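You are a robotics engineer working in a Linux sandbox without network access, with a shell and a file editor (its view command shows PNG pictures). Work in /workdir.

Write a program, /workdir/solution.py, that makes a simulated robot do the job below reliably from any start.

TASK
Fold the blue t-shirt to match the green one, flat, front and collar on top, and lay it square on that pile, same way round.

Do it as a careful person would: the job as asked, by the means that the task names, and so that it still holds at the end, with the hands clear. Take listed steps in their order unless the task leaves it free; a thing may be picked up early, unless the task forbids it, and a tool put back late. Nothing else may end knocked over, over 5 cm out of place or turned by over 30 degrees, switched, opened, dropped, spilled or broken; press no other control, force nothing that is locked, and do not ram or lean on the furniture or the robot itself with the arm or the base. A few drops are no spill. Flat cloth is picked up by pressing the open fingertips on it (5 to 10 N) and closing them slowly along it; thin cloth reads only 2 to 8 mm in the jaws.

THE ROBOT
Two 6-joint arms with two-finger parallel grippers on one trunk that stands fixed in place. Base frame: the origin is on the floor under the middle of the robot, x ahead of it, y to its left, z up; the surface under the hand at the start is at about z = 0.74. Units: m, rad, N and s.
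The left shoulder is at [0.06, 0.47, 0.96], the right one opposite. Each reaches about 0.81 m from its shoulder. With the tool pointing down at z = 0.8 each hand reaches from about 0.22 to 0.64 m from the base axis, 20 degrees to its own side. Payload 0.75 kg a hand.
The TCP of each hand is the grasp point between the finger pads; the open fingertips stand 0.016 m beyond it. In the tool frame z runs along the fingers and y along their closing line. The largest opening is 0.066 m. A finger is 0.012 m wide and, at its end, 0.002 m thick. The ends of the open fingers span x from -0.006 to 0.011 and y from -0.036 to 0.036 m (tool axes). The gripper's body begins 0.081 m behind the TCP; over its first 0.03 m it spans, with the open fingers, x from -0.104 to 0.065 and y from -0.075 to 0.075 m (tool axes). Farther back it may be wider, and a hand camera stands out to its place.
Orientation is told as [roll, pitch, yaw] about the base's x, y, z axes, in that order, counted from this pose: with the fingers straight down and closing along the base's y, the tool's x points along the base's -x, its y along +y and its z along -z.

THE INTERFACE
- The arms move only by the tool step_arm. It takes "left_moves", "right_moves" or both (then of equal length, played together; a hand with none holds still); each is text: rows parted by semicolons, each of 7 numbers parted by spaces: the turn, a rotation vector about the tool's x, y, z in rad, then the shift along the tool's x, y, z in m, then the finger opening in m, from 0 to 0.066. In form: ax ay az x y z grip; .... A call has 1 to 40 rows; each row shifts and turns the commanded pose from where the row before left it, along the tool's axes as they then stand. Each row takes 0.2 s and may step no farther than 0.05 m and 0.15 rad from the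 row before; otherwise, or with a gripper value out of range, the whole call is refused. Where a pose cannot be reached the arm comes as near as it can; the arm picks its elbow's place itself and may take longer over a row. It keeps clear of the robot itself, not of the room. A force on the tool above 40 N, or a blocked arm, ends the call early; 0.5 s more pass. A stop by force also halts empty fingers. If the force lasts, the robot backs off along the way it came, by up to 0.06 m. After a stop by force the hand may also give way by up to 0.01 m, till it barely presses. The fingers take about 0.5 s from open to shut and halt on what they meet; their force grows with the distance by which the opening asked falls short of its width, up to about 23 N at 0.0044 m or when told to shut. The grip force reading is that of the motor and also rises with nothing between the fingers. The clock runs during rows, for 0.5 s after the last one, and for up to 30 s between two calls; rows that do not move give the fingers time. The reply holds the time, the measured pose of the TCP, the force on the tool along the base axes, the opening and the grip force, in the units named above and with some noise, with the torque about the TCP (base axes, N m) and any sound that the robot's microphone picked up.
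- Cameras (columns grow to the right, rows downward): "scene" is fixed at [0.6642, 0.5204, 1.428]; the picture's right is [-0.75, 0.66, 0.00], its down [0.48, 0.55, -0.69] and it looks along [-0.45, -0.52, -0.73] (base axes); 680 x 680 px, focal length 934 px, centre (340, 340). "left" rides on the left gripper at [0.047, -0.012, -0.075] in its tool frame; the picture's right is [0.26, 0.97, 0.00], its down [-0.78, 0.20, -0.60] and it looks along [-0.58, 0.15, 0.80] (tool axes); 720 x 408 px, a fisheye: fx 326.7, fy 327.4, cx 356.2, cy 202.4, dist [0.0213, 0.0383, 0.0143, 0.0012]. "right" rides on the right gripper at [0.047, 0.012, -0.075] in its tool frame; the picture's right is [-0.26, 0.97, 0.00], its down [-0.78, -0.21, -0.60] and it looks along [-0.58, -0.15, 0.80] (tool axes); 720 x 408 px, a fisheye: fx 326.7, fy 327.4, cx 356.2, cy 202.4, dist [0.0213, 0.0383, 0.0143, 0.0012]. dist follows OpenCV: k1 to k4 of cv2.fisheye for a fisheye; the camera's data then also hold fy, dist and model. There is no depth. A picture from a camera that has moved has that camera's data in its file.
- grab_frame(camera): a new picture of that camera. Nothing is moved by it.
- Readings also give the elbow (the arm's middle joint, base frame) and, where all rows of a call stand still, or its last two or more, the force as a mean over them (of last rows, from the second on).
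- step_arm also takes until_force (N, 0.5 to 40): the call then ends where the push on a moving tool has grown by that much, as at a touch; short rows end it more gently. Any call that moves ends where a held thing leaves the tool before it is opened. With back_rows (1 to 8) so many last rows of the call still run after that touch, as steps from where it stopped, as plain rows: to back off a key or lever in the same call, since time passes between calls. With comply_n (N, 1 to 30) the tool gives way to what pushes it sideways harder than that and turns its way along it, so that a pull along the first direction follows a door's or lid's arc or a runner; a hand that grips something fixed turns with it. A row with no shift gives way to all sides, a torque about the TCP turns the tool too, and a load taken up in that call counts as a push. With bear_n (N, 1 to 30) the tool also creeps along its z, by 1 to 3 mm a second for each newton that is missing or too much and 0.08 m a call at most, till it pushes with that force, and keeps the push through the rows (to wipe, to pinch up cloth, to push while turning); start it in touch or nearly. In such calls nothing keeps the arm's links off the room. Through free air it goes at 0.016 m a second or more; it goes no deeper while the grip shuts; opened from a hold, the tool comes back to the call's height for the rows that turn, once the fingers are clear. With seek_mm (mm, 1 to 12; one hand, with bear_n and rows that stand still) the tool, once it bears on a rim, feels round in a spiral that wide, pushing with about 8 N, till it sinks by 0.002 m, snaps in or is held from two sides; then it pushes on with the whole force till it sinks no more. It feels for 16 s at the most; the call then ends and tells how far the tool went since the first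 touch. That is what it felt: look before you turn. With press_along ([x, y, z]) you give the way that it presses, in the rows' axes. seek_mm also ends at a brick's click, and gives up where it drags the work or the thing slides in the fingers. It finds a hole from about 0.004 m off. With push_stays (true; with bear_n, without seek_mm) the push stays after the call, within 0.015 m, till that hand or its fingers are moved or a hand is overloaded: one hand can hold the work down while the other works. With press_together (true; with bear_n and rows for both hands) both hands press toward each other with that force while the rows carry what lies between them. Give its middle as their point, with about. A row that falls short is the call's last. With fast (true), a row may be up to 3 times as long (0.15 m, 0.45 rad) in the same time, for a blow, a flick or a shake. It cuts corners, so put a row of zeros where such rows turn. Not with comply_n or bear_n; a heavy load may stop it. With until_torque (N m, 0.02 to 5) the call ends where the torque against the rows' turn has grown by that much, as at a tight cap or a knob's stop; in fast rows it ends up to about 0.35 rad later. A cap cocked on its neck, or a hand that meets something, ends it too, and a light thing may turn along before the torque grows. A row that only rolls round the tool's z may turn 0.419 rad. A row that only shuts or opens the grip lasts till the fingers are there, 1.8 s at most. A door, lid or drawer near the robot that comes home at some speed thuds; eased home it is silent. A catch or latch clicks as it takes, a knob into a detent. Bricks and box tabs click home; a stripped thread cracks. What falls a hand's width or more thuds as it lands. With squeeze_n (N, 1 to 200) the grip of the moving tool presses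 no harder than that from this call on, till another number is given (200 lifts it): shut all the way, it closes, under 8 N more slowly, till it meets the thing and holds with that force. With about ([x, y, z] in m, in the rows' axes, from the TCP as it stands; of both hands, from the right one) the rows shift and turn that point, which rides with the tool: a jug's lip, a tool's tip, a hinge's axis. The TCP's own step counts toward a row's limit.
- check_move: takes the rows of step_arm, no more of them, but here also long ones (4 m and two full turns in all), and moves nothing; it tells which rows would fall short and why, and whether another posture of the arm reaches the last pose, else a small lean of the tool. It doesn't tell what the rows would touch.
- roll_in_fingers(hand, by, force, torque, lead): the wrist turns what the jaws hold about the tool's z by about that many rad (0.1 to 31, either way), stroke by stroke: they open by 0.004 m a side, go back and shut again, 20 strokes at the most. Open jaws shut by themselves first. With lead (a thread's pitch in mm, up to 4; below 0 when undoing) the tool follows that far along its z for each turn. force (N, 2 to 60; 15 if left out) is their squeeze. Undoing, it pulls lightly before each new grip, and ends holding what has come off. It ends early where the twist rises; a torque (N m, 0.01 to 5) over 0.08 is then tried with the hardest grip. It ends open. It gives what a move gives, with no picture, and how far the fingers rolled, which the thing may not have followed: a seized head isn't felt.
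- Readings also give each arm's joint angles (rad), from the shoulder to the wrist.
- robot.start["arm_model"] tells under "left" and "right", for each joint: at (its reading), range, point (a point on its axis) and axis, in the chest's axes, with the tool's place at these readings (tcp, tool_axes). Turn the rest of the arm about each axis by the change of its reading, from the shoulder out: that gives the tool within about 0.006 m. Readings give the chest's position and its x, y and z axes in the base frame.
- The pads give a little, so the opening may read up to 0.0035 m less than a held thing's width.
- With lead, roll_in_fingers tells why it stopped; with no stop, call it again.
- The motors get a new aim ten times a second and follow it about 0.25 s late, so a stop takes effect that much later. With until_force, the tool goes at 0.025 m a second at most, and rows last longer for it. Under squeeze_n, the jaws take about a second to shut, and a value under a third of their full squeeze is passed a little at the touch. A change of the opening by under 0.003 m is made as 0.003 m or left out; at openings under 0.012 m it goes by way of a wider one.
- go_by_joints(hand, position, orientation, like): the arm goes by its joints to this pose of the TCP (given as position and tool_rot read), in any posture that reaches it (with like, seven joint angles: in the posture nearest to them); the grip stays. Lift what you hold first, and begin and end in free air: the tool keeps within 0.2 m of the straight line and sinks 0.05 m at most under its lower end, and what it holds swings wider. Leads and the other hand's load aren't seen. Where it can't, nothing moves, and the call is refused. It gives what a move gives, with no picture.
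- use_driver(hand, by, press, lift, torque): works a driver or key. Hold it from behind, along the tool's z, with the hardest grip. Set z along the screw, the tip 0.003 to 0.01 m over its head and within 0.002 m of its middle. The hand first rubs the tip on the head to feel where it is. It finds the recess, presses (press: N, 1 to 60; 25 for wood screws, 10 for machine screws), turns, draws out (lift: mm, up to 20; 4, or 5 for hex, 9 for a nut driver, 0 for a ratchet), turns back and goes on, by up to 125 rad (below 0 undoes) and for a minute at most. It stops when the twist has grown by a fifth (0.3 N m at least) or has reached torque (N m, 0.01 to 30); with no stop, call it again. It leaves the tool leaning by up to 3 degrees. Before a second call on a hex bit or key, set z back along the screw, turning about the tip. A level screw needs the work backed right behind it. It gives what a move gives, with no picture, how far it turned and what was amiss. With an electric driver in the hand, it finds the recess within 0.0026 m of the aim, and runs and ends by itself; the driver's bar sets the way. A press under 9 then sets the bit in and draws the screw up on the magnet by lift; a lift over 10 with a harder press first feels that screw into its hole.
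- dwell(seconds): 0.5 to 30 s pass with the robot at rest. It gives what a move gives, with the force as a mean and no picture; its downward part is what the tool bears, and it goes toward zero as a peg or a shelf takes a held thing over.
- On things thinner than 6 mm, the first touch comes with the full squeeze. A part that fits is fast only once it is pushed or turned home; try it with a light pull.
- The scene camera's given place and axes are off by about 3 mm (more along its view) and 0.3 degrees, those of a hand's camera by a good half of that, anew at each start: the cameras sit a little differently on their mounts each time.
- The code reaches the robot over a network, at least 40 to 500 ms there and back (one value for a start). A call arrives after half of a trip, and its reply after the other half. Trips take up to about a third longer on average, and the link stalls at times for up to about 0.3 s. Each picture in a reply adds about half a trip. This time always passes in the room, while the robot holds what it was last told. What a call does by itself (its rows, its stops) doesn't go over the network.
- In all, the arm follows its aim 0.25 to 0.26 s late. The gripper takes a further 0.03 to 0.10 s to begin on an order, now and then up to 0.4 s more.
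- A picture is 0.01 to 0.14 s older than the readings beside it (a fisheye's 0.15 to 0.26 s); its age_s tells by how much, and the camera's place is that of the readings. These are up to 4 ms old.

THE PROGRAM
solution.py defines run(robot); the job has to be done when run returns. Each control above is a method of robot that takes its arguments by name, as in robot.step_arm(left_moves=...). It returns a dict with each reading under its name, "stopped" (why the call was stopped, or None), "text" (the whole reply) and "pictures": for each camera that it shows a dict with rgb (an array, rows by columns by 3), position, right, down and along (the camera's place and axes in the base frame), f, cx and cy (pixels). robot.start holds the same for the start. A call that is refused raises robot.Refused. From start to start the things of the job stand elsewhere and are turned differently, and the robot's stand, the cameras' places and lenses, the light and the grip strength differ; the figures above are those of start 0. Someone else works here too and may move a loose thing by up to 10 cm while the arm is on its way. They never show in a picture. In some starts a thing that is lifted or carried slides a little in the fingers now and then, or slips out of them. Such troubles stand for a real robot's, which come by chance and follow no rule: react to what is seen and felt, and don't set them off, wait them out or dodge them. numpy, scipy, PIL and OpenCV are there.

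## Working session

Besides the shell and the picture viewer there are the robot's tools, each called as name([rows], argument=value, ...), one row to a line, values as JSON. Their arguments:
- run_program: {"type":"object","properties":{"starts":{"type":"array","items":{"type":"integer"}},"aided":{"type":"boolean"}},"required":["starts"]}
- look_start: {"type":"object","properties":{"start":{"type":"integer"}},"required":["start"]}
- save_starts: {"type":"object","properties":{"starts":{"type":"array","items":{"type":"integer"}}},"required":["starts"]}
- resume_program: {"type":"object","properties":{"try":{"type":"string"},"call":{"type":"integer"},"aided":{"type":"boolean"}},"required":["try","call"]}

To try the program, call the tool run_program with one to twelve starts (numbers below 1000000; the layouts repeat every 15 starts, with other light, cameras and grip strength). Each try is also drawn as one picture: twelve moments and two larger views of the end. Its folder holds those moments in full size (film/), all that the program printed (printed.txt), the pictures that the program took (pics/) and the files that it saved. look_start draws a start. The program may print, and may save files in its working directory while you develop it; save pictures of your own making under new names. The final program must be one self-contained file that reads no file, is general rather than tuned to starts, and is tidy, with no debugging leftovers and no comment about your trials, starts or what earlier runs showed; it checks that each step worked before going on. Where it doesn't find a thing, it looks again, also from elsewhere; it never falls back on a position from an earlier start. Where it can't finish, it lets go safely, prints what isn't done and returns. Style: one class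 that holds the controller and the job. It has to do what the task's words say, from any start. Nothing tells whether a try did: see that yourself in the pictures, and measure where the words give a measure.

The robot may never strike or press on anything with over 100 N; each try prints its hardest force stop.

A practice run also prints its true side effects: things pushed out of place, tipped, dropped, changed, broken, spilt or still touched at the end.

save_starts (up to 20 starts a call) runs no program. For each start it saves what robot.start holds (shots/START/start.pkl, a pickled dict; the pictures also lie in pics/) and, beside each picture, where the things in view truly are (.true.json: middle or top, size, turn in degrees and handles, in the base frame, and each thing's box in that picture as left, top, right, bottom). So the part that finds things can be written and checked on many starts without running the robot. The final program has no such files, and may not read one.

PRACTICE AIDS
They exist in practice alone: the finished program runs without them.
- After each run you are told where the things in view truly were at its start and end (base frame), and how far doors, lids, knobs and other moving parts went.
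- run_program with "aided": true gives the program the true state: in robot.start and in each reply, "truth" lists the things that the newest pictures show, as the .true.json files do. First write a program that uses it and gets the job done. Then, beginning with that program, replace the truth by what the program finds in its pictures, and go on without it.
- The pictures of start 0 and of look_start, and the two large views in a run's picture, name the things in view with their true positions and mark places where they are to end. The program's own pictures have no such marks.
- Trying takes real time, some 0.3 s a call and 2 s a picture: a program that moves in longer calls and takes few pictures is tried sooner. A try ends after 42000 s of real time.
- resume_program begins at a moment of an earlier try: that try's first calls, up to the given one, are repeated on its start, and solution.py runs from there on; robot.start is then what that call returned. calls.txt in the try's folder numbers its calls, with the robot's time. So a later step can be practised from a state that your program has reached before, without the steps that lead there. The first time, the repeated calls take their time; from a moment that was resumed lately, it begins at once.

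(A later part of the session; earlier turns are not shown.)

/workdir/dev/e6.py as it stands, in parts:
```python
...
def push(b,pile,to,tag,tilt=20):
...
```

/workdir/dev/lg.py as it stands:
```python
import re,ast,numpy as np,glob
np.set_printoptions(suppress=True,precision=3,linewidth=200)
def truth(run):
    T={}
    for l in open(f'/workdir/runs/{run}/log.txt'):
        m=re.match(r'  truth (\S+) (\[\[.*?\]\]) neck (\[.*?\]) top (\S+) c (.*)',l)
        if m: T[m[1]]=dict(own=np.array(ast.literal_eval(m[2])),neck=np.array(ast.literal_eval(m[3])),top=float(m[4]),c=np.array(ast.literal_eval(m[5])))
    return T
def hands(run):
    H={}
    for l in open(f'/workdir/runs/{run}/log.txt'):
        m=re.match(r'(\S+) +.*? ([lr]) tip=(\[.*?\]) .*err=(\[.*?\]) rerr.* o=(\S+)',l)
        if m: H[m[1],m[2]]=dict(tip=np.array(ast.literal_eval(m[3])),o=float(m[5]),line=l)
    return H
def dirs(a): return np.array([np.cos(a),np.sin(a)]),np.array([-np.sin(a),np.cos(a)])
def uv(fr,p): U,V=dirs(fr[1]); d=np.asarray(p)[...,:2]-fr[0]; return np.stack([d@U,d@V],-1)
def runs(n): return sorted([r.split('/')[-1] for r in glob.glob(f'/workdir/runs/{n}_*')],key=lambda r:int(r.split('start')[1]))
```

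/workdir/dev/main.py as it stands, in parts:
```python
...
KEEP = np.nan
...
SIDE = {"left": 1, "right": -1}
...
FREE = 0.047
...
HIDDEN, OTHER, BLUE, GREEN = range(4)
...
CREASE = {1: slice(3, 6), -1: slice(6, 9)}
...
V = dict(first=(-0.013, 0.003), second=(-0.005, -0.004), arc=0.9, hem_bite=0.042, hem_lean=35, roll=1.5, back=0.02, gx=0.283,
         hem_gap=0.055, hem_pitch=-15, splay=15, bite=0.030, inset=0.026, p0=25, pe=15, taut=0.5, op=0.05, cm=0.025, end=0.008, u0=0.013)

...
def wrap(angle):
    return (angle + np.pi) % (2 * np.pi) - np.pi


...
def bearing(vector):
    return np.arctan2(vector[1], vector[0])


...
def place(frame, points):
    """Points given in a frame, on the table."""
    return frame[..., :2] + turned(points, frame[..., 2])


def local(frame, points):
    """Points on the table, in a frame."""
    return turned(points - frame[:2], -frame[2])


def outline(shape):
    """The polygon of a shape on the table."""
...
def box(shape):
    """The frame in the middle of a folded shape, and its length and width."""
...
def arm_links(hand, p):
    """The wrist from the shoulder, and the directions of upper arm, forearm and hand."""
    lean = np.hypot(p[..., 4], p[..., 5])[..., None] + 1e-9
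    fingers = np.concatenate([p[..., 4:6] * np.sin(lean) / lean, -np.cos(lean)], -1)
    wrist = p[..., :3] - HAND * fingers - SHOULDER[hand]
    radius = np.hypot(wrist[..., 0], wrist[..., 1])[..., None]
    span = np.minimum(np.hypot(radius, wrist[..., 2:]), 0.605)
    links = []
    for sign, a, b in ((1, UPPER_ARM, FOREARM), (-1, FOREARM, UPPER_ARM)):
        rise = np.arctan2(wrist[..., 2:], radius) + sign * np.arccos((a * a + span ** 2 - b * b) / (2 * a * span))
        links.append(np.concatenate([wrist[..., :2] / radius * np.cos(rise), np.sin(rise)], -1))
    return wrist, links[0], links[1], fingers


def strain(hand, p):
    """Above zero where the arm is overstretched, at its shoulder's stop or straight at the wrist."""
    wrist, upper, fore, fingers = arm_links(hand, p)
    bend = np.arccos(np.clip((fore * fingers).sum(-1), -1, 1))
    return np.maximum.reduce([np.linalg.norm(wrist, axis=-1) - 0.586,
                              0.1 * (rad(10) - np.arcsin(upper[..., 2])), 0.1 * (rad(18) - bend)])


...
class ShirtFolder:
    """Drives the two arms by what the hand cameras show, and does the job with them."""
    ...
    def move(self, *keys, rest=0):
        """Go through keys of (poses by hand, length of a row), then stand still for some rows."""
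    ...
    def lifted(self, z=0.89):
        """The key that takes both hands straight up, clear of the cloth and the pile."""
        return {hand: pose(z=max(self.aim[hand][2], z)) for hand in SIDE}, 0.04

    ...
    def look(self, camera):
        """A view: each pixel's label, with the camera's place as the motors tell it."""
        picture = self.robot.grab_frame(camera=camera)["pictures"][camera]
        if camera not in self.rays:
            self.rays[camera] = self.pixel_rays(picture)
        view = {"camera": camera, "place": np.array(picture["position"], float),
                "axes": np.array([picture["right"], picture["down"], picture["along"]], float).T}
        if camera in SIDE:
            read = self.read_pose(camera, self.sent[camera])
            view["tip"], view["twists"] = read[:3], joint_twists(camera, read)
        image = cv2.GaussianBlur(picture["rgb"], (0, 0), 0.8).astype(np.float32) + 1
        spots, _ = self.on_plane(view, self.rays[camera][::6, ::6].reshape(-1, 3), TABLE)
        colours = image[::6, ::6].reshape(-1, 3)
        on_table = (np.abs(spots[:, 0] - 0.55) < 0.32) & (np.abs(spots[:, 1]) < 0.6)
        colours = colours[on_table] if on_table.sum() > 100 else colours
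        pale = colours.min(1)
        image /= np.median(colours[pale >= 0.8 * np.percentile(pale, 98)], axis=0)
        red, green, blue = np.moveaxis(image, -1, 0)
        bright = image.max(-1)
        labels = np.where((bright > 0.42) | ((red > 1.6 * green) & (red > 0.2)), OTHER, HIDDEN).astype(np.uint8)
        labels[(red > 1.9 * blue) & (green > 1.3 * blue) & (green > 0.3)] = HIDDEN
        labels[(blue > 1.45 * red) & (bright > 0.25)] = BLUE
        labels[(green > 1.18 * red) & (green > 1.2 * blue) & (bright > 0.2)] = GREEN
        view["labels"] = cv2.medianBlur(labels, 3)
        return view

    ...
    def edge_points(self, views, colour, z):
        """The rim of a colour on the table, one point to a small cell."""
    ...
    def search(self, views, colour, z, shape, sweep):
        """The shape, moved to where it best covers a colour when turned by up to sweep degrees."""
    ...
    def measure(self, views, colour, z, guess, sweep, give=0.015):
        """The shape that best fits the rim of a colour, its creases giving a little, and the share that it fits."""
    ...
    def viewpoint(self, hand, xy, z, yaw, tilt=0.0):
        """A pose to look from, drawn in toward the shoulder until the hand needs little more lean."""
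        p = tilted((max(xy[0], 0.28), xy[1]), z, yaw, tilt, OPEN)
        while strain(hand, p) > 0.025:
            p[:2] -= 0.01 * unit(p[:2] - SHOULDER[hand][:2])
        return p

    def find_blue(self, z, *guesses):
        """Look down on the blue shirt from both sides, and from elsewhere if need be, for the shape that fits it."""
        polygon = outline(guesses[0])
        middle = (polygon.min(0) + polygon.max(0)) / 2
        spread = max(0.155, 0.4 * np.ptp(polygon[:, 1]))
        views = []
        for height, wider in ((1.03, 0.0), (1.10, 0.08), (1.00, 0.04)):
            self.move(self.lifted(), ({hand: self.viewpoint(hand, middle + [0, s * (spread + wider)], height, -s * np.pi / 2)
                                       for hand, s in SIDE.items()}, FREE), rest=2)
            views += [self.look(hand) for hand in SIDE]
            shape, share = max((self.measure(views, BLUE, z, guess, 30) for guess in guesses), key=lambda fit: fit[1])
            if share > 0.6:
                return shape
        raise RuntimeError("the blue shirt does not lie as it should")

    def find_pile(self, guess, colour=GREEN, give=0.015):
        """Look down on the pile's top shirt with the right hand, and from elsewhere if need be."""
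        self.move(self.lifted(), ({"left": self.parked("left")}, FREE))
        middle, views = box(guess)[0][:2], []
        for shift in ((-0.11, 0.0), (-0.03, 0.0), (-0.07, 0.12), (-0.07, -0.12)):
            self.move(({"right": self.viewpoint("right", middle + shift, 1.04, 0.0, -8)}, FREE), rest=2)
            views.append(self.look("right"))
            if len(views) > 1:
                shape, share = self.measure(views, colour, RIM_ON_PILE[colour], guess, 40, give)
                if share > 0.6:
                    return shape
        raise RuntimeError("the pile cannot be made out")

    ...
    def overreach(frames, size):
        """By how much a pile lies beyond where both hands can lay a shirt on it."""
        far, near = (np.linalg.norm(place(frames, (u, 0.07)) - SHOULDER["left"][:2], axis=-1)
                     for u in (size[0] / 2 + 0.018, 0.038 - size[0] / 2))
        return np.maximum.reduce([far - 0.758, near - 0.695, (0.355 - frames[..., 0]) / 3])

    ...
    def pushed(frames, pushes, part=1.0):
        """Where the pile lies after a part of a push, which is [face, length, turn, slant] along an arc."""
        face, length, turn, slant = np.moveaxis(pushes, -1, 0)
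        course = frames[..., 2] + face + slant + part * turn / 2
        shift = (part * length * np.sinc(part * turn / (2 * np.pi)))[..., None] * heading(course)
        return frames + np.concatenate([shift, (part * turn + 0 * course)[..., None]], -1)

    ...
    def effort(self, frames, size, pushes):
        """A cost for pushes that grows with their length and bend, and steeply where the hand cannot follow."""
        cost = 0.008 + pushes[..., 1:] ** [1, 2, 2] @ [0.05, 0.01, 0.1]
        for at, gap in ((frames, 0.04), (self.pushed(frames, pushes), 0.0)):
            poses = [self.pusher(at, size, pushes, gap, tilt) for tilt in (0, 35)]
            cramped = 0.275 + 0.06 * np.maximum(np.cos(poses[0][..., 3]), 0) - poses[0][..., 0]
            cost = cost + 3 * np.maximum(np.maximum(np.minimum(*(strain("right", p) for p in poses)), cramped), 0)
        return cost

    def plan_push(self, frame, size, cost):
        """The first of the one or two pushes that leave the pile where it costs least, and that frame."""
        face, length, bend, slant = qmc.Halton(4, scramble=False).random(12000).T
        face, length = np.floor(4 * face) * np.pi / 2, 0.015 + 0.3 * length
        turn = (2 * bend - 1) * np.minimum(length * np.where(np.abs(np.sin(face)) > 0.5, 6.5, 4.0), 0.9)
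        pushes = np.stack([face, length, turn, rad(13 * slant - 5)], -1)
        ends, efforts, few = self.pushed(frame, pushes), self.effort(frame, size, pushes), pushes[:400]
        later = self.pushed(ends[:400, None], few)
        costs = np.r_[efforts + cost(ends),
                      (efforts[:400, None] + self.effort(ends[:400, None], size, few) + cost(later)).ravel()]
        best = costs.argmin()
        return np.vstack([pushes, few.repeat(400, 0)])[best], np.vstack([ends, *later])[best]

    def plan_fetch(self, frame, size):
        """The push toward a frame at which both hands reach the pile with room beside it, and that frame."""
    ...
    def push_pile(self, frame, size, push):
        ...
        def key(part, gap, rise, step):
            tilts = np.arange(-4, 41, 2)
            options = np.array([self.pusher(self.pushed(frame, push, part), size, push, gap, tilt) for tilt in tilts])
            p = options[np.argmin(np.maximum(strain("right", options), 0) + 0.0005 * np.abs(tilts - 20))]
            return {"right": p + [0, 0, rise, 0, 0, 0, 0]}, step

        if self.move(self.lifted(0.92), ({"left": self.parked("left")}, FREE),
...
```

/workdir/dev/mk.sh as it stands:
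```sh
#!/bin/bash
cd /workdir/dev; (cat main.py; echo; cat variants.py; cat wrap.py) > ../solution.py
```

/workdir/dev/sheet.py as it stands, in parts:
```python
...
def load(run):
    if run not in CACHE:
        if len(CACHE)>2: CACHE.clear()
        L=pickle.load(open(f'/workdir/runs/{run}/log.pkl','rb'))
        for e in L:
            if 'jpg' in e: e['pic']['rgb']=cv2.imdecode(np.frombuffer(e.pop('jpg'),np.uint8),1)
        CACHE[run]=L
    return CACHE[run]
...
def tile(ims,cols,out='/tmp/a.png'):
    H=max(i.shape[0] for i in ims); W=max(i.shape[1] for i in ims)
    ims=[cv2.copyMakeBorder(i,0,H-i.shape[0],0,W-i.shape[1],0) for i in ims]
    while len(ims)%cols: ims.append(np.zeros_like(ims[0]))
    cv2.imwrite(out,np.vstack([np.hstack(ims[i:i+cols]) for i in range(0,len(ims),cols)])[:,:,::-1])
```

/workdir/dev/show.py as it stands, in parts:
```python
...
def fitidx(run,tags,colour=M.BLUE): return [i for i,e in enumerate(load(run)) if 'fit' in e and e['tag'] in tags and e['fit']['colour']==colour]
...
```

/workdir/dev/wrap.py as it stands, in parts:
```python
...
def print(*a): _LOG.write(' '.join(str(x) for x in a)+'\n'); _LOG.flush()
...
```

```bash
cd /workdir/dev; cat > ed.py <<'E'
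class Ed:
    def __init__(s,f): s.f=f; s.s=open(f).read()
    def rep(s,a,b,n=1):
        assert s.s.count(a)==n,(s.s.count(a),a); s.s=s.s.replace(a,b)
    def between(s,a,b,new):
        i=s.s.index(a); j=s.s.index(b,i); s.s=s.s[:i]+new+s.s[j:]
    def save(s): open(s.f,'w').write(s.s)
E
cat > /tmp/e.py <<'E'
from ed import Ed
e=Ed('main.py')
e.rep("span = np.minimum(np.hypot(radius, wrist[..., 2:]), 0.605)","span = np.clip(np.hypot(radius, wrist[..., 2:]), 0.1, 0.605)")
e.rep("face, length = np.floor(4 * face) * np.pi / 2, 0.015 + 0.3 * length","face, length = np.round(2 * face - 1) * np.pi / 2, 0.015 + 0.3 * length")
e.rep("face, length = np.round(2 * face - 1) * np.pi / 2,","face, length = np.floor(3 * face - 1) * np.pi / 2,")
e.rep("np.where(np.abs(np.sin(face)) > 0.5, 6.5, 4.0)","np.where(face == 0, 4.0, 6.5)")
e.rep("qmc.Halton(4, scramble=False).random(12000).T","qmc.Halton(4, scramble=False).random(12000).T[[2, 0, 1, 3]]")
e.rep("cost = 0.008 + pushes","cost = 0.02 + pushes")
e.save()
E
PYTHONPATH=. python /tmp/e.py; cat > plan.py <<'E'
import main as M,numpy as np,time
np.set_printoptions(suppress=True,precision=3,linewidth=200)
P=[(.499,-.256,7),(.572,-.359,-22),(.411,-.404,8),(.457,-.265,-22),(.378,-.325,-9),(.44,-.46,31),(.468,-.355,14),(.467,-.42,-12),(.40,-.335,2),(.441,-.314,3),(.421,-.257,1),(.454,-.301,-19),(.514,-.313,-2),(.394,-.259,6),(.456,-.423,-15)]
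f=M.ShirtFolder.__new__(M.ShirtFolder); size=np.array([.222,.179]); rng=np.random.default_rng(0)
d=lambda a:f'({a[0]:.3f},{a[1]:.3f},{np.degrees(a[2]):.0f})'; pp=lambda p:f'[{np.degrees(p[0]):.0f} {p[1]:.2f} {np.degrees(p[2]):.0f} {np.degrees(p[3]):.0f}]'
for i,p in enumerate(P):
    home=fr=np.array([p[0],p[1],np.radians(p[2]+1.3)]); o=f'{i:2d} {d(fr)}'; t=time.time()
    for _ in range(4):
        if f.overreach(fr,size)<0: break
        pu,end=f.plan_fetch(fr,size); eff=f.effort(fr,size,pu); fr=f.pushed(fr,pu)+rng.normal(size=3)*[.005,.003,.03]; o+=f' {pp(pu)}e{eff:.2f} {d(fr)}'
    dist=lambda e: np.linalg.norm((e-home)*[1,1,.07],axis=-1); o+=' ||'
    for _ in range(4):
        if dist(fr)<0.025: break
        pu,end=f.plan_push(fr,size,dist); eff=f.effort(fr,size,pu); fr=f.pushed(fr,pu)+rng.normal(size=3)*[.005,.003,.03]; o+=f' {pp(pu)}e{eff:.2f} {d(fr)}'
    print(o,round(float(dist(fr)),3),round(time.time()-t,1))
E
python plan.py
```

```text
 0 (0.499,-0.256,8) [90 0.12 7 8]e0.03 (0.461,-0.148,16) || [-90 0.11 -7 6]e0.03 (0.499,-0.257,11) 0.003 0.6
 1 (0.572,-0.359,-21) [-90 0.10 28 -3]e0.03 (0.561,-0.458,6) [90 0.29 12 8]e0.04 (0.453,-0.186,19) || [-90 0.19 -12 3]e0.03 (0.493,-0.370,5) [0 0.08 -18 7]e0.03 (0.572,-0.367,-14) 0.012 1.1
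 2 (0.411,-0.404,9) [90 0.20 -3 -2]e0.03 (0.395,-0.202,6) || [-90 0.20 3 -3]e0.03 (0.417,-0.406,10) 0.006 0.5
 3 (0.457,-0.265,-21) [90 0.11 29 6]e0.03 (0.462,-0.159,7) || [-90 0.11 -15 8]e0.03 (0.471,-0.267,-7) 0.022 0.5
 4 (0.378,-0.325,-8) [90 0.10 17 -4]e0.03 (0.378,-0.226,9) || [-90 0.10 -19 -0]e0.03 (0.380,-0.324,-9) 0.003 0.5
 5 (0.440,-0.460,32) [90 0.10 -27 3]e0.03 (0.401,-0.370,7) [90 0.17 -1 -3]e0.03 (0.399,-0.206,9) || [-90 0.25 13 -4]e0.03 (0.453,-0.449,22) 0.021 0.8
 6 (0.468,-0.355,15) [90 0.15 -2 4]e0.03 (0.417,-0.204,17) || [-90 0.16 -4 3]e0.03 (0.474,-0.349,14) 0.009 0.5
 7 (0.467,-0.420,-11) [90 0.24 21 8]e0.04 (0.430,-0.186,12) || [-90 0.24 -21 8]e0.04 (0.459,-0.420,-9) 0.008 0.5
 8 (0.400,-0.335,3) [90 0.12 9 -5]e0.03 (0.398,-0.224,11) || [-90 0.11 -12 -2]e0.03 (0.400,-0.337,2) 0.002 0.5
 9 (0.441,-0.314,4) [90 0.11 9 6]e0.03 (0.411,-0.210,13) || [-90 0.11 -7 6]e0.03 (0.449,-0.313,7) 0.009 0.5
10 (0.421,-0.257,2) [90 0.05 9 1]e0.02 (0.403,-0.205,12) || [-90 0.06 -7 6]e0.02 (0.422,-0.261,8) 0.008 0.5
11 (0.454,-0.301,-18) [90 0.11 31 7]e0.03 (0.437,-0.192,15) || [-90 0.11 -29 7]e0.03 (0.451,-0.293,-14) 0.01 0.5
12 (0.514,-0.313,-1) [90 0.18 18 8]e0.03 (0.461,-0.143,15) || [-90 0.18 -10 6]e0.03 (0.503,-0.309,6) 0.014 0.5
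13 (0.394,-0.259,7) [90 0.03 3 2]e0.02 (0.394,-0.227,13) || [-90 0.03 -7 -4]e0.02 (0.396,-0.253,6) 0.007 0.5
14 (0.456,-0.423,-14) [90 0.24 26 5]e0.03 (0.435,-0.189,14) || [-90 0.24 -23 3]e0.03 (0.459,-0.427,-12) 0.005 0.5
```

```bash
cd /workdir/dev; cat > /tmp/e.py <<'E'
from ed import Ed
e=Ed('main.py')
e.rep('''            self.move(self.lifted(), ({hand: self.viewpoint(hand, middle + [0, s * (spread + wider)], height, -s * np.pi / 2)
                                       for hand, s in SIDE.items()}, FREE), rest=2)
''','''            poses = {hand: self.viewpoint(hand, middle + [0, s * (spread + wider)], height, -s * np.pi / 2)
                     for hand, s in SIDE.items()}
            apart = {hand: np.r_[KEEP, (self.aim[hand][1:] + p[1:]) / 2] for hand, p in poses.items()}
            apart = {hand: np.r_[p[:2], max(p[2], 0.92), p[3:]] for hand, p in apart.items()}
            self.move(self.lifted(), (apart, FREE), (poses, FREE), rest=2)
''')
e.save()
E
PYTHONPATH=. python /tmp/e.py; ./mk.sh && python fake2.py 0 1 2 3 4 5 6 7 8 9 10 11 12 13 14 2>&1 | cut -c1-200; grep -E "=====|Not done|TURN|Trace|Error|BRING" log.txt | cut -c1-150
```

```text
0 time 198 cpu 5
!! 1 t=246.1 jump right [ 0.332 -0.409  0.858] [ 11. -13. 157.  68.   3. -75.]
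!! 1 t=246.3 reach right [ 0.331 -0.409  0.839] 0.027 [ 12. -10. 159.  85.  -1. -92.]
!! 1 t=248.4 jump right [ 0.361 -0.401  0.765] [ 12.  16. 139.   4.  14. -10.]
1 time 260 cpu 7
!! 2 t=169.4 hands 0.039 [ 0.353 -0.153  0.923] [ 0.38  -0.296  0.93 ]
2 time 202 cpu 4
3 time 210 cpu 5
4 time 198 cpu 4
5 time 209 cpu 5
6 time 208 cpu 5
7 time 208 cpu 6
!! 8 t=110.0 hands 0.039 [0.46  0.092 0.752] [ 0.405 -0.011  0.764]
!! 8 t=126.3 hands 0.04 [0.4   0.126 0.754] [0.333 0.033 0.765]
8 time 208 cpu 5
9 time 200 cpu 4
10 time 206 cpu 5
11 time 200 cpu 4
!! 12 t=216.7 jump right [ 0.327 -0.336  0.836] [  35.   -3.  154. -110.   14.  127.]
!! 12 t=218.6 jump right [ 0.346 -0.333  0.759] [ 30.  18. 142. -80.   7.  95.]
12 time 229 cpu 5
13 time 208 cpu 5
14 time 211 cpu 5
===== 0 {'left': [0.1, -0.1, 0.3, 0.3, -0.7, 1.1], 'right': [1.2, 0.4, -0.3, -3.2, -0.8, 0.1]} [ 0.293  0.207 -0.156] [ 0.499 -0.256  0.122]
TURN goal [0.37  0.142 3.142]
===== 1 {'left': [0.3, 0.3, 0.1, -3.3, 1.2, 1.3], 'right': [-0.5, 0.2, 0.1, 0.7, 0.0, 1.6]} [0.299 0.064 0.201] [ 0.572 -0.359 -0.384]
BRING [-0.02  0.  ]
TURN goal [0.37  0.131 3.142]
===== 2 {'left': [0.2, -0.2, -0.2, -6.1, 2.3, 3.4], 'right': [-0.3, 0.3, 0.1, -1.4, 1.3, -0.9]} [ 0.302  0.157 -0.318] [ 0.411 -0.404  0.14 ]
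TURN goal [0.37  0.085 3.142]
===== 3 {'left': [1.8, -1.0, 0.2, -1.4, -0.6, -0.6], 'right': [-1.8, -0.1, -0.3, 8.3, 0.3, -1.1]} [ 0.204  0.199 -0.066] [ 0.457 -0.265 -0.384]
BRING [0.06 0.  ]
TURN goal [0.37  0.12  3.142]
===== 4 {'left': [-0.6, -0.1, 0.7, 1.6, -2.1, -0.0], 'right': [-0.6, 0.1, -0.6, 0.6, 0.3, 4.7]} [0.255 0.093 0.219] [ 0.378 -0.325 -0.157]
TURN goal [0.37  0.08  3.142]
===== 5 {'left': [-0.7, -0.5, -0.1, 1.1, 1.5, 0.3], 'right': [-0.5, -0.3, 0.3, 4.1, 0.4, -3.7]} [ 0.196 -0.046 -0.068] [ 0.44  -0.46   0.541]
BRING [0.06 0.  ]
TURN goal [0.37  0.082 3.142]
===== 6 {'left': [0.9, 0.7, -1.0, -0.3, 1.3, 4.1], 'right': [0.6, 0.6, 0.1, 1.4, 0.2, -3.2]} [0.21  0.118 0.039] [ 0.468 -0.355  0.244]
BRING [0.04 0.  ]
TURN goal [0.37  0.102 3.142]
===== 7 {'left': [0.0, 0.1, -0.1, -2.2, -0.6, -3.0], 'right': [0.1, 0.5, -0.2, -1.6, 0.6, 1.1]} [ 0.2    0.08  -0.081] [ 0.467 -0.42  -0.209]
BRING [0.08 0.  ]
TURN goal [0.37  0.099 3.142]
===== 8 {'left': [-1.6, -0.5, -0.5, -0.9, -3.0, -0.6], 'right': [-0.9, 0.4, 0.4, 3.5, 1.0, -0.2]} [0.285 0.176 0.075] [ 0.4   -0.335  0.035]
BRING [-0.04  0.  ]
TURN goal [0.37  0.082 3.142]
===== 9 {'left': [-0.7, 0.1, -0.7, 1.6, 1.5, -1.4], 'right': [0.4, 0.1, -0.2, -2.2, -2.6, 4.2]} [ 0.281  0.175 -0.002] [ 0.441 -0.314  0.052]
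TURN goal [0.37  0.097 3.142]
===== 10 {'left': [-1.0, -0.3, -0.3, 0.7, -0.3, 0.4], 'right': [0.8, 0.3, 0.2, -1.1, -1.0, -2.4]} [ 0.231  0.235 -0.288] [ 0.421 -0.257  0.017]
BRING [0.06 0.  ]
TURN goal [0.37  0.09  3.142]
===== 11 {'left': [0.0, 0.5, 0.5, -1.3, -0.4, -1.6], 'right': [0.5, -0.0, 0.3, -4.6, 2.0, -0.3]} [ 0.253  0.158 -0.174] [ 0.454 -0.301 -0.332]
TURN goal [0.37  0.106 3.142]
===== 12 {'left': [-0.0, 0.4, 0.3, 1.8, 2.1, -3.6], 'right': [-0.6, -0.5, -0.0, 2.5, -0.0, 1.5]} [0.272 0.09  0.098] [ 0.514 -0.313 -0.035]
TURN goal [0.37  0.113 3.142]
===== 13 {'left': [1.6, -1.2, 0.4, 0.2, 1.7, 1.2], 'right': [1.6, 0.0, -0.2, 1.5, 0.6, -1.1]} [ 0.237  0.24  -0.123] [ 0.394 -0.259  0.105]
BRING [0.04 0.  ]
TURN goal [0.37  0.082 3.142]
===== 14 {'left': [0.6, -0.4, -0.6, -7.3, -0.5, 3.7], 'right': [0.0, 0.2, 0.4, -2.2, 3.4, -2.6]} [0.204 0.054 0.017] [ 0.456 -0.423 -0.262]
BRING [0.06 0.  ]
TURN goal [0.37  0.104 3.142]
```

```bash
cd /workdir/dev; cat > /tmp/e.py <<'E'
from ed import Ed
e=Ed('main.py')
e.rep('''"""Above zero where the arm is overstretched, at its shoulder's stop or straight at the wrist."""''','''"""Above zero where the arm is overstretched, cramped, at its shoulder's stop or straight at the wrist."""''')
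e.rep("np.linalg.norm(wrist, axis=-1) - 0.586,","np.abs(np.linalg.norm(wrist, axis=-1) - 0.418) - 0.168,")
e.rep('''            p = options[np.argmin(np.maximum(strain("right", options), 0) + 0.0005 * np.abs(tilts - 20))]
            return {"right": p + [0, 0, rise, 0, 0, 0, 0]}, step
''','''            options[:, 2] += rise
            return {"right": options[np.argmin(np.maximum(strain("right", options), 0) + 0.0005 * np.abs(tilts - 20))]}, step
''')
e.save()
E
PYTHONPATH=. python /tmp/e.py; ./mk.sh && python fake2.py 0 1 2 3 4 5 6 7 8 9 10 11 12 13 14 16 27 2>&1 | cut -c1-200; grep -E "Not done|Trace|Error" log.txt | cut -c1-150
cat > replay.py <<'E'
# re-run the fits of a logged run with the present perception
import sys; from show import *; from lg import runs
class Stub:
    def grab_frame(s,camera): return {'pictures':{camera:s.e['pic']}}
def view(f,e):
    f.robot.e=e; f.reply=e['last']; f.sent=e['sent']; f.joint_errors=e['err']; return f.look(e['cam'])
def folder():
    f=M.ShirtFolder.__new__(M.ShirtFolder); f.robot=Stub(); f.rays={}; return f
if __name__=='__main__':
  for r in runs(sys.argv[1]):
    L=load(r); f=folder(); o=r
    for i,e in enumerate(L):
        if 'fit' in e:
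            k=e['fit']; vs=[view(f,x) for x in L[i-k['n']+1:i+1]]; sh,share=f.measure(vs,k['colour'],k['z'],k['guess'],k['sweep']); o+=f" {e['tag']}{'g' if k['colour']==M.GREEN else ''}:{share:.2f}"
            if e['tag'] in 'RL' and k['colour']==M.BLUE:
                g=k['guess'].copy(); g[M.CREASE[1 if e['tag']=='L' else -1]]=np.nan; o+='/%.2f'%f.measure(vs,k['colour'],k['z'],g,k['sweep'])[1]
    print(o)
E
python replay.py 015
```

```text
0 time 198 cpu 5
1 time 259 cpu 7
!! 2 t=169.4 hands 0.039 [ 0.353 -0.153  0.923] [ 0.38  -0.296  0.93 ]
!! 2 t=173.3 hands 0.033 [ 0.264 -0.159  0.816] [ 0.292 -0.305  0.822]
2 time 202 cpu 5
3 time 210 cpu 5
!! 4 t=167.2 hands 0.038 [ 0.285 -0.134  0.836] [ 0.291 -0.295  0.836]
!! 4 t=169.7 hands 0.036 [ 0.276 -0.135  0.818] [ 0.282 -0.295  0.818]
4 time 198 cpu 5
5 time 209 cpu 5
6 time 208 cpu 5
7 time 208 cpu 5
!! 8 t=110.0 hands 0.039 [0.46  0.092 0.752] [ 0.405 -0.011  0.764]
!! 8 t=126.3 hands 0.04 [0.4   0.126 0.754] [0.333 0.033 0.765]
8 time 208 cpu 5
9 time 200 cpu 4
10 time 206 cpu 5
11 time 200 cpu 4
12 time 226 cpu 5
13 time 208 cpu 5
14 time 211 cpu 5
16 time 255 cpu 6
27 time 227 cpu 5
015_start0 calg:1.00 cal:1.00 R:1.00/0.69 L:1.00/0.80 H:1.00 W:0.99 W:0.99 Wg:1.00 Pg:1.00 T:0.98 T:0.98 T:0.98
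015_start1 calg:1.00 cal:1.00 pre:1.00 R:1.00/0.67 L:0.99/0.78 H:0.99 H:0.95 H:0.97
015_start2 calg:1.00 cal:1.00 R:1.00/0.69 L:1.00/0.78 H:0.97 W:0.98 W:1.00 Wg:1.00 Pg:1.00 Pg:1.00 Pg:1.00 Pg:1.00
015_start3 calg:1.00 cal:1.00 pre:1.00 R:0.97/0.64 L:0.98/0.76 H:0.98 H:0.99 H:0.99
015_start4 calg:1.00 cal:1.00 R:0.99/0.64 L:0.98/0.80 H:0.92 W:0.99 W:0.99 Wg:1.00 Pg:1.00 T:0.94 P:0.93 P:0.93
015_start5 calg:1.00 cal:1.00 pre:1.00 L:1.00/0.70 R:1.00/0.83 H:0.88 W:0.98 W:0.90 Wg:1.00 Pg:1.00 Pg:1.00 Pg:1.00 Pg:1.00
015_start6 calg:1.00 cal:1.00 pre:0.98 R:1.00/0.68 L:1.00/0.81 H:1.00 W:0.99 W:1.00 Wg:1.00 Pg:1.00 T:0.92 P:0.92
015_start7 calg:1.00 cal:1.00 pre:1.00 R:1.00/0.68 L:1.00/0.80 H:0.94 W:1.00 W:0.94 Wg:1.00 Pg:1.00 T:0.92 P:0.93
015_start10 calg:1.00 cal:1.00 pre:0.99 R:0.98/0.65 L:0.96/0.75 H:0.96 W:0.98 W:1.00 Wg:1.00 Pg:1.00 T:1.00 T:0.94 P:0.92
015_start12 calg:1.00 cal:1.00 R:1.00/0.68 L:0.97/0.76 H:1.00 W:0.99 W:1.00 Wg:1.00 Pg:1.00 T:0.94 P:0.92
015_start13 calg:1.00 cal:1.00 R:1.00/0.65 L:1.00/0.77 H:1.00 W:1.00 W:1.00 Wg:1.00 Pg:1.00 T:0.94 P:0.93
015_start14 calg:1.00 cal:1.00 pre:1.00 R:1.00/0.70 L:1.00/0.81 H:0.99 W:1.00 W:0.99 Wg:1.00 Pg:1.00 T:0.89 P:0.90
```

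```bash
cd /workdir/dev; cat > /tmp/e.py <<'E'
from ed import Ed
e=Ed('main.py')
e.rep("np.abs(np.linalg.norm(wrist, axis=-1) - 0.418) - 0.168,","np.abs(np.linalg.norm(wrist, axis=-1) - 0.383) - 0.203,")
e.rep("for height, wider in ((1.03, 0.0), (1.10, 0.08), (1.00, 0.04)):","for height, wider, enough in ((1.03, 0.0, 0.82), (1.10, 0.08, 0.72), (1.00, 0.04, 0.62)):")
e.rep('''            if share > 0.6:
                return shape
        raise RuntimeError("the blue''','''            if share > enough:
                return shape
        raise RuntimeError("the blue''')
e.save()
E
PYTHONPATH=. python /tmp/e.py; ./mk.sh && python fake2.py 1 2 4 12 16 27 2>&1 | cut -c1-200; cat > /tmp/v.py <<'E'
import sys; sys.path.insert(0,'/workdir/dev')
from replay import *
ims=[]
for r in ['015_start4','015_start14','015_start10','015_start7']:
    L=load(r); f=folder(); i=fitidx(r,['T'])[-1]; k=L[i]['fit']; vs=[view(f,x) for x in L[i-1:i+1]]; sh,share=f.measure(vs,k['colour'],k['z'],k['guess'],k['sweep'])
    c=M.box(sh)[0]; h=0.16; res=0.0009
    for x,v in zip(L[i-1:i+1],vs):
        im=top(x,c,k['z'],h,res)
        for q in f.edge_points([v],M.BLUE,k['z']): cv2.circle(im,(int((c[1]+h-q[1])/res),int((c[0]+h-q[0])/res)),1,(255,0,0),-1)
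        cv2.polylines(im,[np.int32(np.c_[c[1]+h-M.outline(sh)[:,1],c[0]+h-M.outline(sh)[:,0]]/res)],True,(255,255,0),1)
        ims.append(im)
tile(ims,4)
E
python /tmp/v.py
```

```text
!! 1 t=246.7 jump right [ 0.336 -0.409  0.783] [ 11.   8. 150.  70.   2. -78.]
!! 1 t=246.9 reach right [ 0.334 -0.41   0.775] 0.027 [ 12.   8. 153.  87.  -1. -95.]
!! 1 t=248.4 jump right [ 0.361 -0.402  0.765] [ 12.  16. 139.   4.  14. -11.]
1 time 260 cpu 6
!! 2 t=169.4 hands 0.039 [ 0.353 -0.153  0.923] [ 0.38  -0.296  0.93 ]
2 time 202 cpu 4
4 time 198 cpu 4
!! 12 t=215.1 jump right [ 0.329 -0.336  0.779] [ 32.  11. 147. -80.   8.  96.]
!! 12 t=216.6 jump right [ 0.347 -0.333  0.759] [ 30.  18. 142. -80.   7.  94.]
12 time 227 cpu 5
!! 16 t=243.3 jump right [ 0.325 -0.359  0.771] [  31.   13.  151. -116.   14.  149.]
!! 16 t=244.6 jump right [ 0.344 -0.358  0.759] [ 27.  17. 144. -75.   8. 105.]
16 time 255 cpu 6
!! 27 t=216.3 jump right [ 0.34  -0.343  0.783] [ 28.  11. 146. -80.   5.  99.]
!! 27 t=217.8 jump right [ 0.358 -0.338  0.764] [ 26.  17. 141. -78.   4.  96.]
27 time 228 cpu 5
```

View /tmp/a.png

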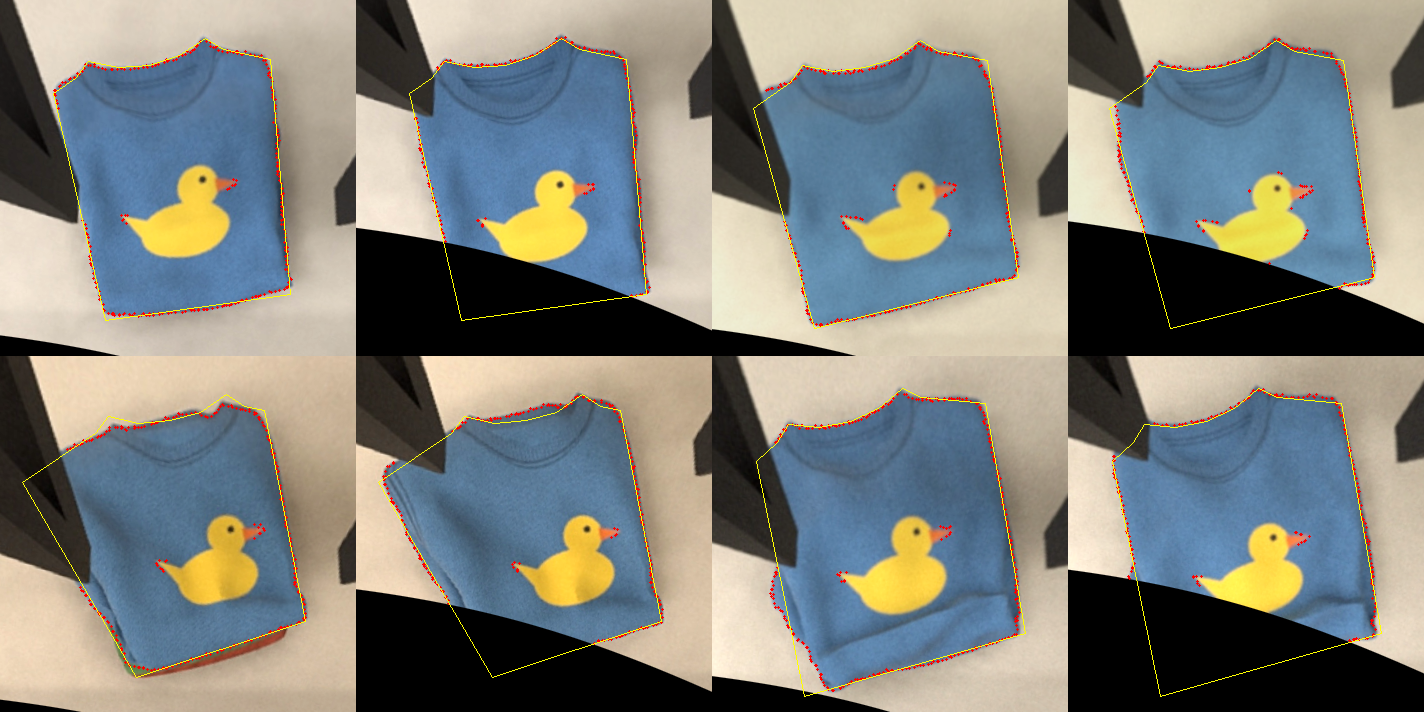

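```bash
cd /workdir/dev; cat > /tmp/e.py <<'E'
from ed import Ed
e=Ed('main.py')
e.rep('''        labels[(red > 1.9 * blue) & (green > 1.3 * blue) & (green > 0.3)] = HIDDEN
''','')
e.rep('''        view["labels"] = cv2.medianBlur(labels, 3)
''','''        printed = ((red > 1.9 * blue) & (green > 1.6 * blue) & (green > 0.45)).astype(np.uint8)
        labels[cv2.dilate(cv2.erode(printed, np.ones((5, 5))), np.ones((35, 35))) > 0] = HIDDEN
        view["labels"] = cv2.medianBlur(labels, 3)
''')
e.rep('''        middle, views = box(guess)[0][:2], []
        for shift in ((-0.11, 0.0), (-0.03, 0.0), (-0.07, 0.12), (-0.07, -0.12)):
            self.move(({"right": self.viewpoint("right", middle + shift, 1.04, 0.0, -8)}, FREE), rest=2)
''','''        frame, views = box(guess)[0], []
        for shift in ((-0.11, 0.02), (-0.05, 0.03), (-0.07, 0.12), (-0.07, -0.12)):
            self.move(({"right": self.viewpoint("right", place(frame, shift), 1.04, wrap(frame[2]), -8)}, FREE), rest=2)
''')
e.rep('''            return {"right": options[np.argmin(np.maximum(strain("right", options), 0) + 0.0005 * np.abs(tilts - 20))]}, step
''','''            costs = np.maximum(strain("right", options), 0) + 0.0005 * np.abs(tilts - (20 if push[0] else 0))
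            return {"right": options[costs.argmin()]}, step
''')
e.save()
E
PYTHONPATH=. python /tmp/e.py; ./mk.sh && python fake2.py 0 1 2 3 4 5 6 7 8 9 10 11 12 13 14 16 27 2>&1 | cut -c1-200; grep -E "Not done|Trace|Error" log.txt | cut -c1-150; python replay.py 015 | cut -c1-200
cat > score.py <<'E'
import re,ast,sys,numpy as np
from lg import runs
import main as M
P=[(.499,-.256,7),(.572,-.359,-22),(.411,-.404,8),(.457,-.265,-22),(.378,-.325,-9),(.44,-.46,31),(.468,-.355,14),(.467,-.42,-12),(.40,-.335,2),(.441,-.314,3),(.421,-.257,1),(.454,-.301,-19),(.514,-.313,-2),(.394,-.259,6),(.456,-.423,-15)]
def end(r):
    t=open(f'/workdir/runs/{r}/log.txt').read(); m=re.search(r'^END (\S+) (.*)',t,re.M)
    return t,(ast.literal_eval(m[2]) if m else None),(m[1] if m else '')
def line(r):
    t,T,tm=end(r); k=int(r.split('start')[1]); notes=re.findall(r'^(Not done.*|Traceback|SHORT \S+)',t,re.M)
    if not T or 'blue' not in T or 'green' not in T: return f'{k:3d} '+str(notes)
    b,g=T['blue'],T['green']; fr=np.r_[g['centre'][:2],np.radians(g['yaw']+90)]; loc=lambda p:M.local(fr,np.array(p)[...,:2])*1000
    c=loc(b['corners']); far=c[np.argsort(c[:,0])[2:]]; near=c[np.argsort(c[:,0])[:2]]; far=far[np.argsort(-far[:,1])]; near=near[np.argsort(-near[:,1])]; n=loc(b['neck']); own=loc(b['own_corners'])
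    L,R=max(far[0,1],near[0,1]),min(far[1,1],near[1,1]); un=near[:,0].min(); uf=max(n[0]+14,far[:,0].max(),own[:,0].max())
    ang=np.degrees(M.bearing(far.mean(0)-near.mean(0))); h=P[k%15]
    return (f'{k:3d} len {uf-un:4.0f} wid sh {far[0,1]-far[1,1]:4.0f} fold {near[0,1]-near[1,1]:4.0f} | edges far {uf-114.5:+4.0f} near {-un-114.5:+4.0f} L {L-94.5:+4.0f} R {-R-94.5:+4.0f} | neck v {n[1]-(L+R)/2:+3.0f} ang {ang:+4.1f} skew {near[0,0]-near[1,0]:+3.0f} hem u {own[0,0]-n[0]:+4.0f} {own[1,0]-n[0]:+4.0f} v {own[0,1]:+4.0f} {own[1,1]:+4.0f} top {(b["top_z"]-.782)*1000:3.0f} open {b["lies_open"]}'
      f' | pile {np.hypot(fr[0]-h[0],fr[1]-h[1])*1000:3.0f} {np.degrees(fr[2])-h[2]:+3.0f} t={tm} {notes or ""}')
if __name__=='__main__':
    for n in sys.argv[1:]:
        for r in runs(n): print(line(r))
E
python score.py 015 | cut -c1-230
```

```text
0 time 200 cpu 5
1 time 254 cpu 8
!! 2 t=182.1 hands 0.04 [ 0.348 -0.15   0.922] [ 0.384 -0.293  0.93 ]
2 time 215 cpu 6
3 time 211 cpu 6
!! 4 t=167.6 hands 0.038 [ 0.283 -0.116  0.817] [ 0.283 -0.276  0.817]
!! 4 t=169.9 hands 0.038 [ 0.283 -0.116  0.817] [ 0.283 -0.276  0.817]
4 time 199 cpu 6
5 time 208 cpu 6
6 time 208 cpu 6
7 time 208 cpu 6
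!! 8 t=110.0 hands 0.039 [0.46  0.09  0.752] [ 0.406 -0.012  0.764]
!! 8 t=126.3 hands 0.039 [0.4   0.124 0.753] [0.333 0.031 0.765]
8 time 208 cpu 6
9 time 200 cpu 6
10 time 207 cpu 6
11 time 200 cpu 6
12 time 228 cpu 7
13 time 207 cpu 6
14 time 211 cpu 6
16 time 258 cpu 8
27 time 229 cpu 7
015_start0 calg:1.00 cal:1.00 R:1.00/0.69 L:1.00/0.80 H:1.00 W:0.99 W:0.99 Wg:1.00 Pg:1.00 T:0.98 T:0.98 T:0.98
015_start1 calg:1.00 cal:1.00 pre:1.00 R:1.00/0.67 L:0.99/0.78 H:0.99 H:0.95 H:0.97
015_start2 calg:1.00 cal:1.00 R:1.00/0.69 L:1.00/0.78 H:0.97 W:0.98 W:1.00 Wg:1.00 Pg:1.00 Pg:1.00 Pg:1.00 Pg:1.00
015_start3 calg:1.00 cal:1.00 pre:1.00 R:0.97/0.64 L:0.98/0.76 H:0.98 H:0.99 H:0.99
015_start4 calg:1.00 cal:1.00 R:0.99/0.64 L:0.98/0.80 H:0.92 W:0.99 W:0.99 Wg:1.00 Pg:1.00 T:1.00 P:1.00 P:1.00
015_start5 calg:1.00 cal:1.00 pre:1.00 L:1.00/0.70 R:1.00/0.83 H:0.88 W:0.98 W:0.90 Wg:1.00 Pg:1.00 Pg:1.00 Pg:1.00 Pg:1.00
015_start6 calg:1.00 cal:1.00 pre:0.98 R:1.00/0.68 L:1.00/0.81 H:1.00 W:0.99 W:1.00 Wg:1.00 Pg:1.00 T:1.00 P:1.00
015_start7 calg:1.00 cal:1.00 pre:1.00 R:1.00/0.68 L:1.00/0.80 H:0.94 W:1.00 W:0.94 Wg:1.00 Pg:1.00 T:0.98 P:1.00
015_start10 calg:1.00 cal:1.00 pre:0.99 R:0.98/0.65 L:0.96/0.75 H:0.96 W:0.98 W:1.00 Wg:1.00 Pg:1.00 T:1.00 T:1.00 P:1.00
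015_start12 calg:1.00 cal:1.00 R:1.00/0.68 L:0.97/0.76 H:1.00 W:0.99 W:1.00 Wg:1.00 Pg:1.00 T:1.00 P:1.00
015_start13 calg:1.00 cal:1.00 R:1.00/0.65 L:1.00/0.77 H:1.00 W:1.00 W:1.00 Wg:1.00 Pg:1.00 T:1.00 P:1.00
015_start14 calg:1.00 cal:1.00 pre:1.00 R:1.00/0.70 L:1.00/0.81 H:0.99 W:1.00 W:0.99 Wg:1.00 Pg:1.00 T:1.00 P:1.00
  0 len  255 wid sh  166 fold  173 | edges far  -11 near  +37 L +307 R -269 | neck v +29 ang -16.1 skew +58 hem u  +37  +17 v +351 +291 top  -3 open 0.28 | pile  88  +6 t=182.1 ['SHORT H', 'Not done: the folded shirt could not be 
  1 len  445 wid sh  144 fold  124 | edges far -118 near +335 L +393 R -258 | neck v +93 ang +26.7 skew -64 hem u -352 -363 v +234 +266 top  -7 open 0.47 | pile   0  +0 t=152.8 ['SHORT H', 'SHORT H', 'SHORT H', 'SHORT H', 'SHORT H
  2 len  217 wid sh  173 fold  171 | edges far   +9 near  -21 L +166 R -179 | neck v  -2 ang -1.1 skew  +7 hem u  +41  +29 v +200 +116 top  -2 open 0.27 | pile 378  -5 t=229.4 ['Not done: the pile could not be pushed within reach 
  3 len  454 wid sh  161 fold  136 | edges far   +8 near +216 L +336 R -209 | neck v +82 ang +23.6 skew -65 hem u -355 -381 v +182 +206 top  -4 open 0.5 | pile   0  +0 t=137.4 ['SHORT H', 'SHORT H', 'SHORT H', 'Not done: the hem c
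  4 len  243 wid sh  197 fold  160 | edges far   +6 near   +8 L   -4 R  +12 | neck v  +8 ang -3.7 skew +13 hem u  -47  -55 v  +42  -71 top  38 open 0.29 | pile   6  +0 t=289.3 
  5 len  218 wid sh  163 fold  169 | edges far   +3 near  -14 L +163 R -182 | neck v  -6 ang -1.0 skew  +3 hem u  +27  +29 v +195 +137 top  -3 open 0.26 | pile 473 -29 t=228.7 ['Not done: the pile could not be pushed within reach 
  6 len  252 wid sh  193 fold  167 | edges far   +4 near  +19 L  +20 R  -16 | neck v +13 ang +2.9 skew -12 hem u  -79  -56 v  +55  -77 top  33 open 0.31 | pile   5  -1 t=301.5 
  7 len  252 wid sh  209 fold  177 | edges far   +0 near  +23 L   +6 R  +14 | neck v +14 ang -0.6 skew  -9 hem u -105  -74 v +110 -116 top  35 open 0.35 | pile   7  +1 t=212.8 
 10 len  237 wid sh  217 fold  161 | edges far  +14 near   -7 L  +12 R  +16 | neck v -31 ang +0.6 skew +14 hem u  -44  -29 v  +97  -52 top  43 open 0.31 | pile   8  -4 t=209.9 
 12 len  230 wid sh  209 fold  172 | edges far   +4 near   -3 L  +11 R   +9 | neck v  +6 ang -0.1 skew  -5 hem u  -29  -31 v  +59  -83 top  36 open 0.3 | pile  15  -2 t=219.2 
 13 len  230 wid sh  221 fold  180 | edges far   -5 near   +6 L  +12 R  +20 | neck v +10 ang -0.8 skew  -6 hem u  -32  -23 v  +58  -89 top  32 open 0.31 | pile   0  -3 t=241.0 
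 14 len  236 wid sh  200 fold  184 | edges far   -1 near   +8 L   -2 R  +14 | neck v  +0 ang -2.4 skew  +3 hem u  -42  -39 v  +61  -58 top  30 open 0.32 | pile  10  -3 t=230.1 
```

```bash
cd /workdir/dev; sed -i 's/hem_gap=0.055/hem_gap=0.043/; s/p0=25, pe=15/p0=35, pe=25/' main.py; cat > variants.py <<'E'
_K=[.3821,.2256,.2633,.3554,.3826,.1375,.1806,.1555,.245,.2651,.3841,.2657,.2262,.4006,.2509]
_B=dict(p0=40,pe=35); _H=dict(hem_pitch=0)
VARIANTS={_K[2]:_B,_K[8]:_B,_K[4]:{**_B,**_H},_K[7]:_B,_K[3]:_H,_K[9]:_H,_K[10]:_H}
E
./mk.sh && python fake2.py 0 1 2 3 5 8 9 11 19 21 22 25 2>&1 | cut -c1-200; grep -E "Not done|Trace|Error" log.txt | cut -c1-150
```

```text
0 time 200 cpu 6
!! 1 t=210.7 reach right [ 0.332 -0.308  0.819] 0.053 [  20.    5.  150.  107.   18. -175.]
!! 1 t=213.0 reach right [ 0.332 -0.308  0.819] 0.053 [  20.    5.  150.  107.   18. -175.]
!! 1 t=214.5 jump right [ 0.316 -0.336  0.877] [  14.   -9.  144.   37.   34. -121.]
1 time 255 cpu 7
!! 2 t=181.1 hands 0.038 [ 0.436 -0.135  0.971] [ 0.47  -0.279  0.986]
!! 2 t=183.7 platform left [ 0.261 -0.159  0.822]
!! 2 t=186.2 platform left [ 0.252 -0.16   0.803]
!! 2 t=186.2 hands 0.033 [ 0.252 -0.16   0.803] [ 0.293 -0.307  0.823]
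2 time 216 cpu 6
!! 3 t=176.1 hands 0.04 [ 0.525 -0.057  0.965] [ 0.535 -0.226  0.971]
!! 3 t=177.5 hands 0.038 [ 0.422 -0.083  0.897] [ 0.43  -0.25   0.904]
!! 3 t=178.3 reach right [ 0.374 -0.258  0.858] 0.093 [  28.    4.  142.  120.   14. -175.]
!! 3 t=181.2 reach right [ 0.342 -0.262  0.81 ] 0.156 [  29.   11.  146.  138.   18. -175.]
!! 3 t=182.7 jump right [ 0.327 -0.291  0.855] [  25.   -4.  147.   70.   16. -153.]
3 time 211 cpu 7
!! 5 t=176.1 platform left [ 0.247 -0.174  0.83 ]
!! 5 t=178.6 platform left [ 0.238 -0.175  0.811]
5 time 208 cpu 7
!! 8 t=110.2 hands 0.039 [0.46  0.09  0.752] [ 0.406 -0.013  0.764]
!! 8 t=126.5 hands 0.039 [0.4   0.124 0.753] [0.333 0.031 0.765]
!! 8 t=175.5 hands 0.04 [ 0.382 -0.148  0.936] [ 0.427 -0.304  0.958]
!! 8 t=177.5 platform left [ 0.258 -0.165  0.821]
!! 8 t=180.0 platform left [ 0.249 -0.166  0.802]
8 time 209 cpu 6
!! 9 t=166.0 hands 0.037 [ 0.477 -0.107  0.979] [ 0.49  -0.259  0.975]
!! 9 t=167.6 jump right [ 0.383 -0.276  0.906] [  27.   -6.  142.   89.    8. -160.]
!! 9 t=167.8 reach right [ 0.378 -0.278  0.901] 0.152 [  27.   -5.  147.  148.   14. -175.]
!! 9 t=169.0 platform left [ 0.289 -0.133  0.814]
!! 9 t=171.3 platform left [ 0.289 -0.133  0.814]
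!! 9 t=171.3 reach right [ 0.322 -0.287  0.822] 0.231 [  34.    5.  156.  175.   24. -175.]
!! 9 t=172.6 jump right [ 0.299 -0.298  0.836] [  34.   -4.  153.   79.    3. -145.]
9 time 201 cpu 6
!! 11 t=170.0 reach right [ 0.389 -0.302  0.866] 0.013 [  20.    1.  143.  104.   14. -175.]
!! 11 t=172.9 reach right [ 0.358 -0.312  0.814] 0.143 [  20.    9.  149.  139.   20. -175.]
!! 11 t=174.4 jump right [ 0.342 -0.33   0.863] [  15.   -6.  148.   68.   19. -146.]
11 time 202 cpu 6
!! 19 t=167.4 hands 0.039 [ 0.336 -0.141  0.902] [ 0.353 -0.297  0.899]
!! 19 t=168.6 platform left [ 0.271 -0.147  0.818]
!! 19 t=170.9 platform left [ 0.271 -0.147  0.818]
!! 19 t=170.9 hands 0.027 [ 0.271 -0.147  0.818] [ 0.292 -0.302  0.819]
19 time 200 cpu 6
!! 21 t=189.6 hands 0.039 [ 0.373 -0.109  0.895] [ 0.387 -0.27   0.887]
!! 21 t=190.0 jump right [ 0.366 -0.274  0.867] [  29.   -0.  142.   87.    7. -160.]
!! 21 t=190.2 reach right [ 0.359 -0.275  0.86 ] 0.164 [  29.    1.  148.  149.   14. -175.]
!! 21 t=193.1 reach right [ 0.328 -0.28   0.812] 0.204 [  32.    8.  152.  162.   19. -175.]
!! 21 t=194.2 jump right [ 0.322 -0.287  0.828] [  32.    1.  148.   83.    5. -154.]
21 time 222 cpu 7
!! 22 t=176.9 reach right [ 0.395 -0.306  0.869] 0.011 [  17.    2.  141.   92.   18. -175.]
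!! 22 t=177.5 platform left [ 0.302 -0.158  0.803]
!! 22 t=179.8 platform left [ 0.302 -0.158  0.803]
!! 22 t=179.8 reach right [ 0.366 -0.315  0.818] 0.138 [  17.    9.  148.  126.   22. -175.]
!! 22 t=180.9 platform left [ 0.284 -0.155  0.822]
!! 22 t=181.3 jump right [ 0.349 -0.337  0.865] [  12.   -5.  146.   66.   23. -155.]
22 time 210 cpu 7
!! 25 t=176.7 jump right [ 0.391 -0.28   0.906] [  25.   -5.  140.   86.    9. -162.]
!! 25 t=176.9 reach right [ 0.383 -0.28   0.9  ] 0.121 [  25.   -4.  145.  134.   14. -175.]
!! 25 t=178.1 platform left [ 0.286 -0.122  0.804]
!! 25 t=180.4 platform left [ 0.286 -0.122  0.804]
!! 25 t=180.4 reach right [ 0.319 -0.286  0.818] 0.199 [  31.    6.  155.  159.   22. -175.]
!! 25 t=181.5 jump right [ 0.313 -0.298  0.833] [  31.   -2.  151.   81.    6. -154.]
25 time 209 cpu 6
```

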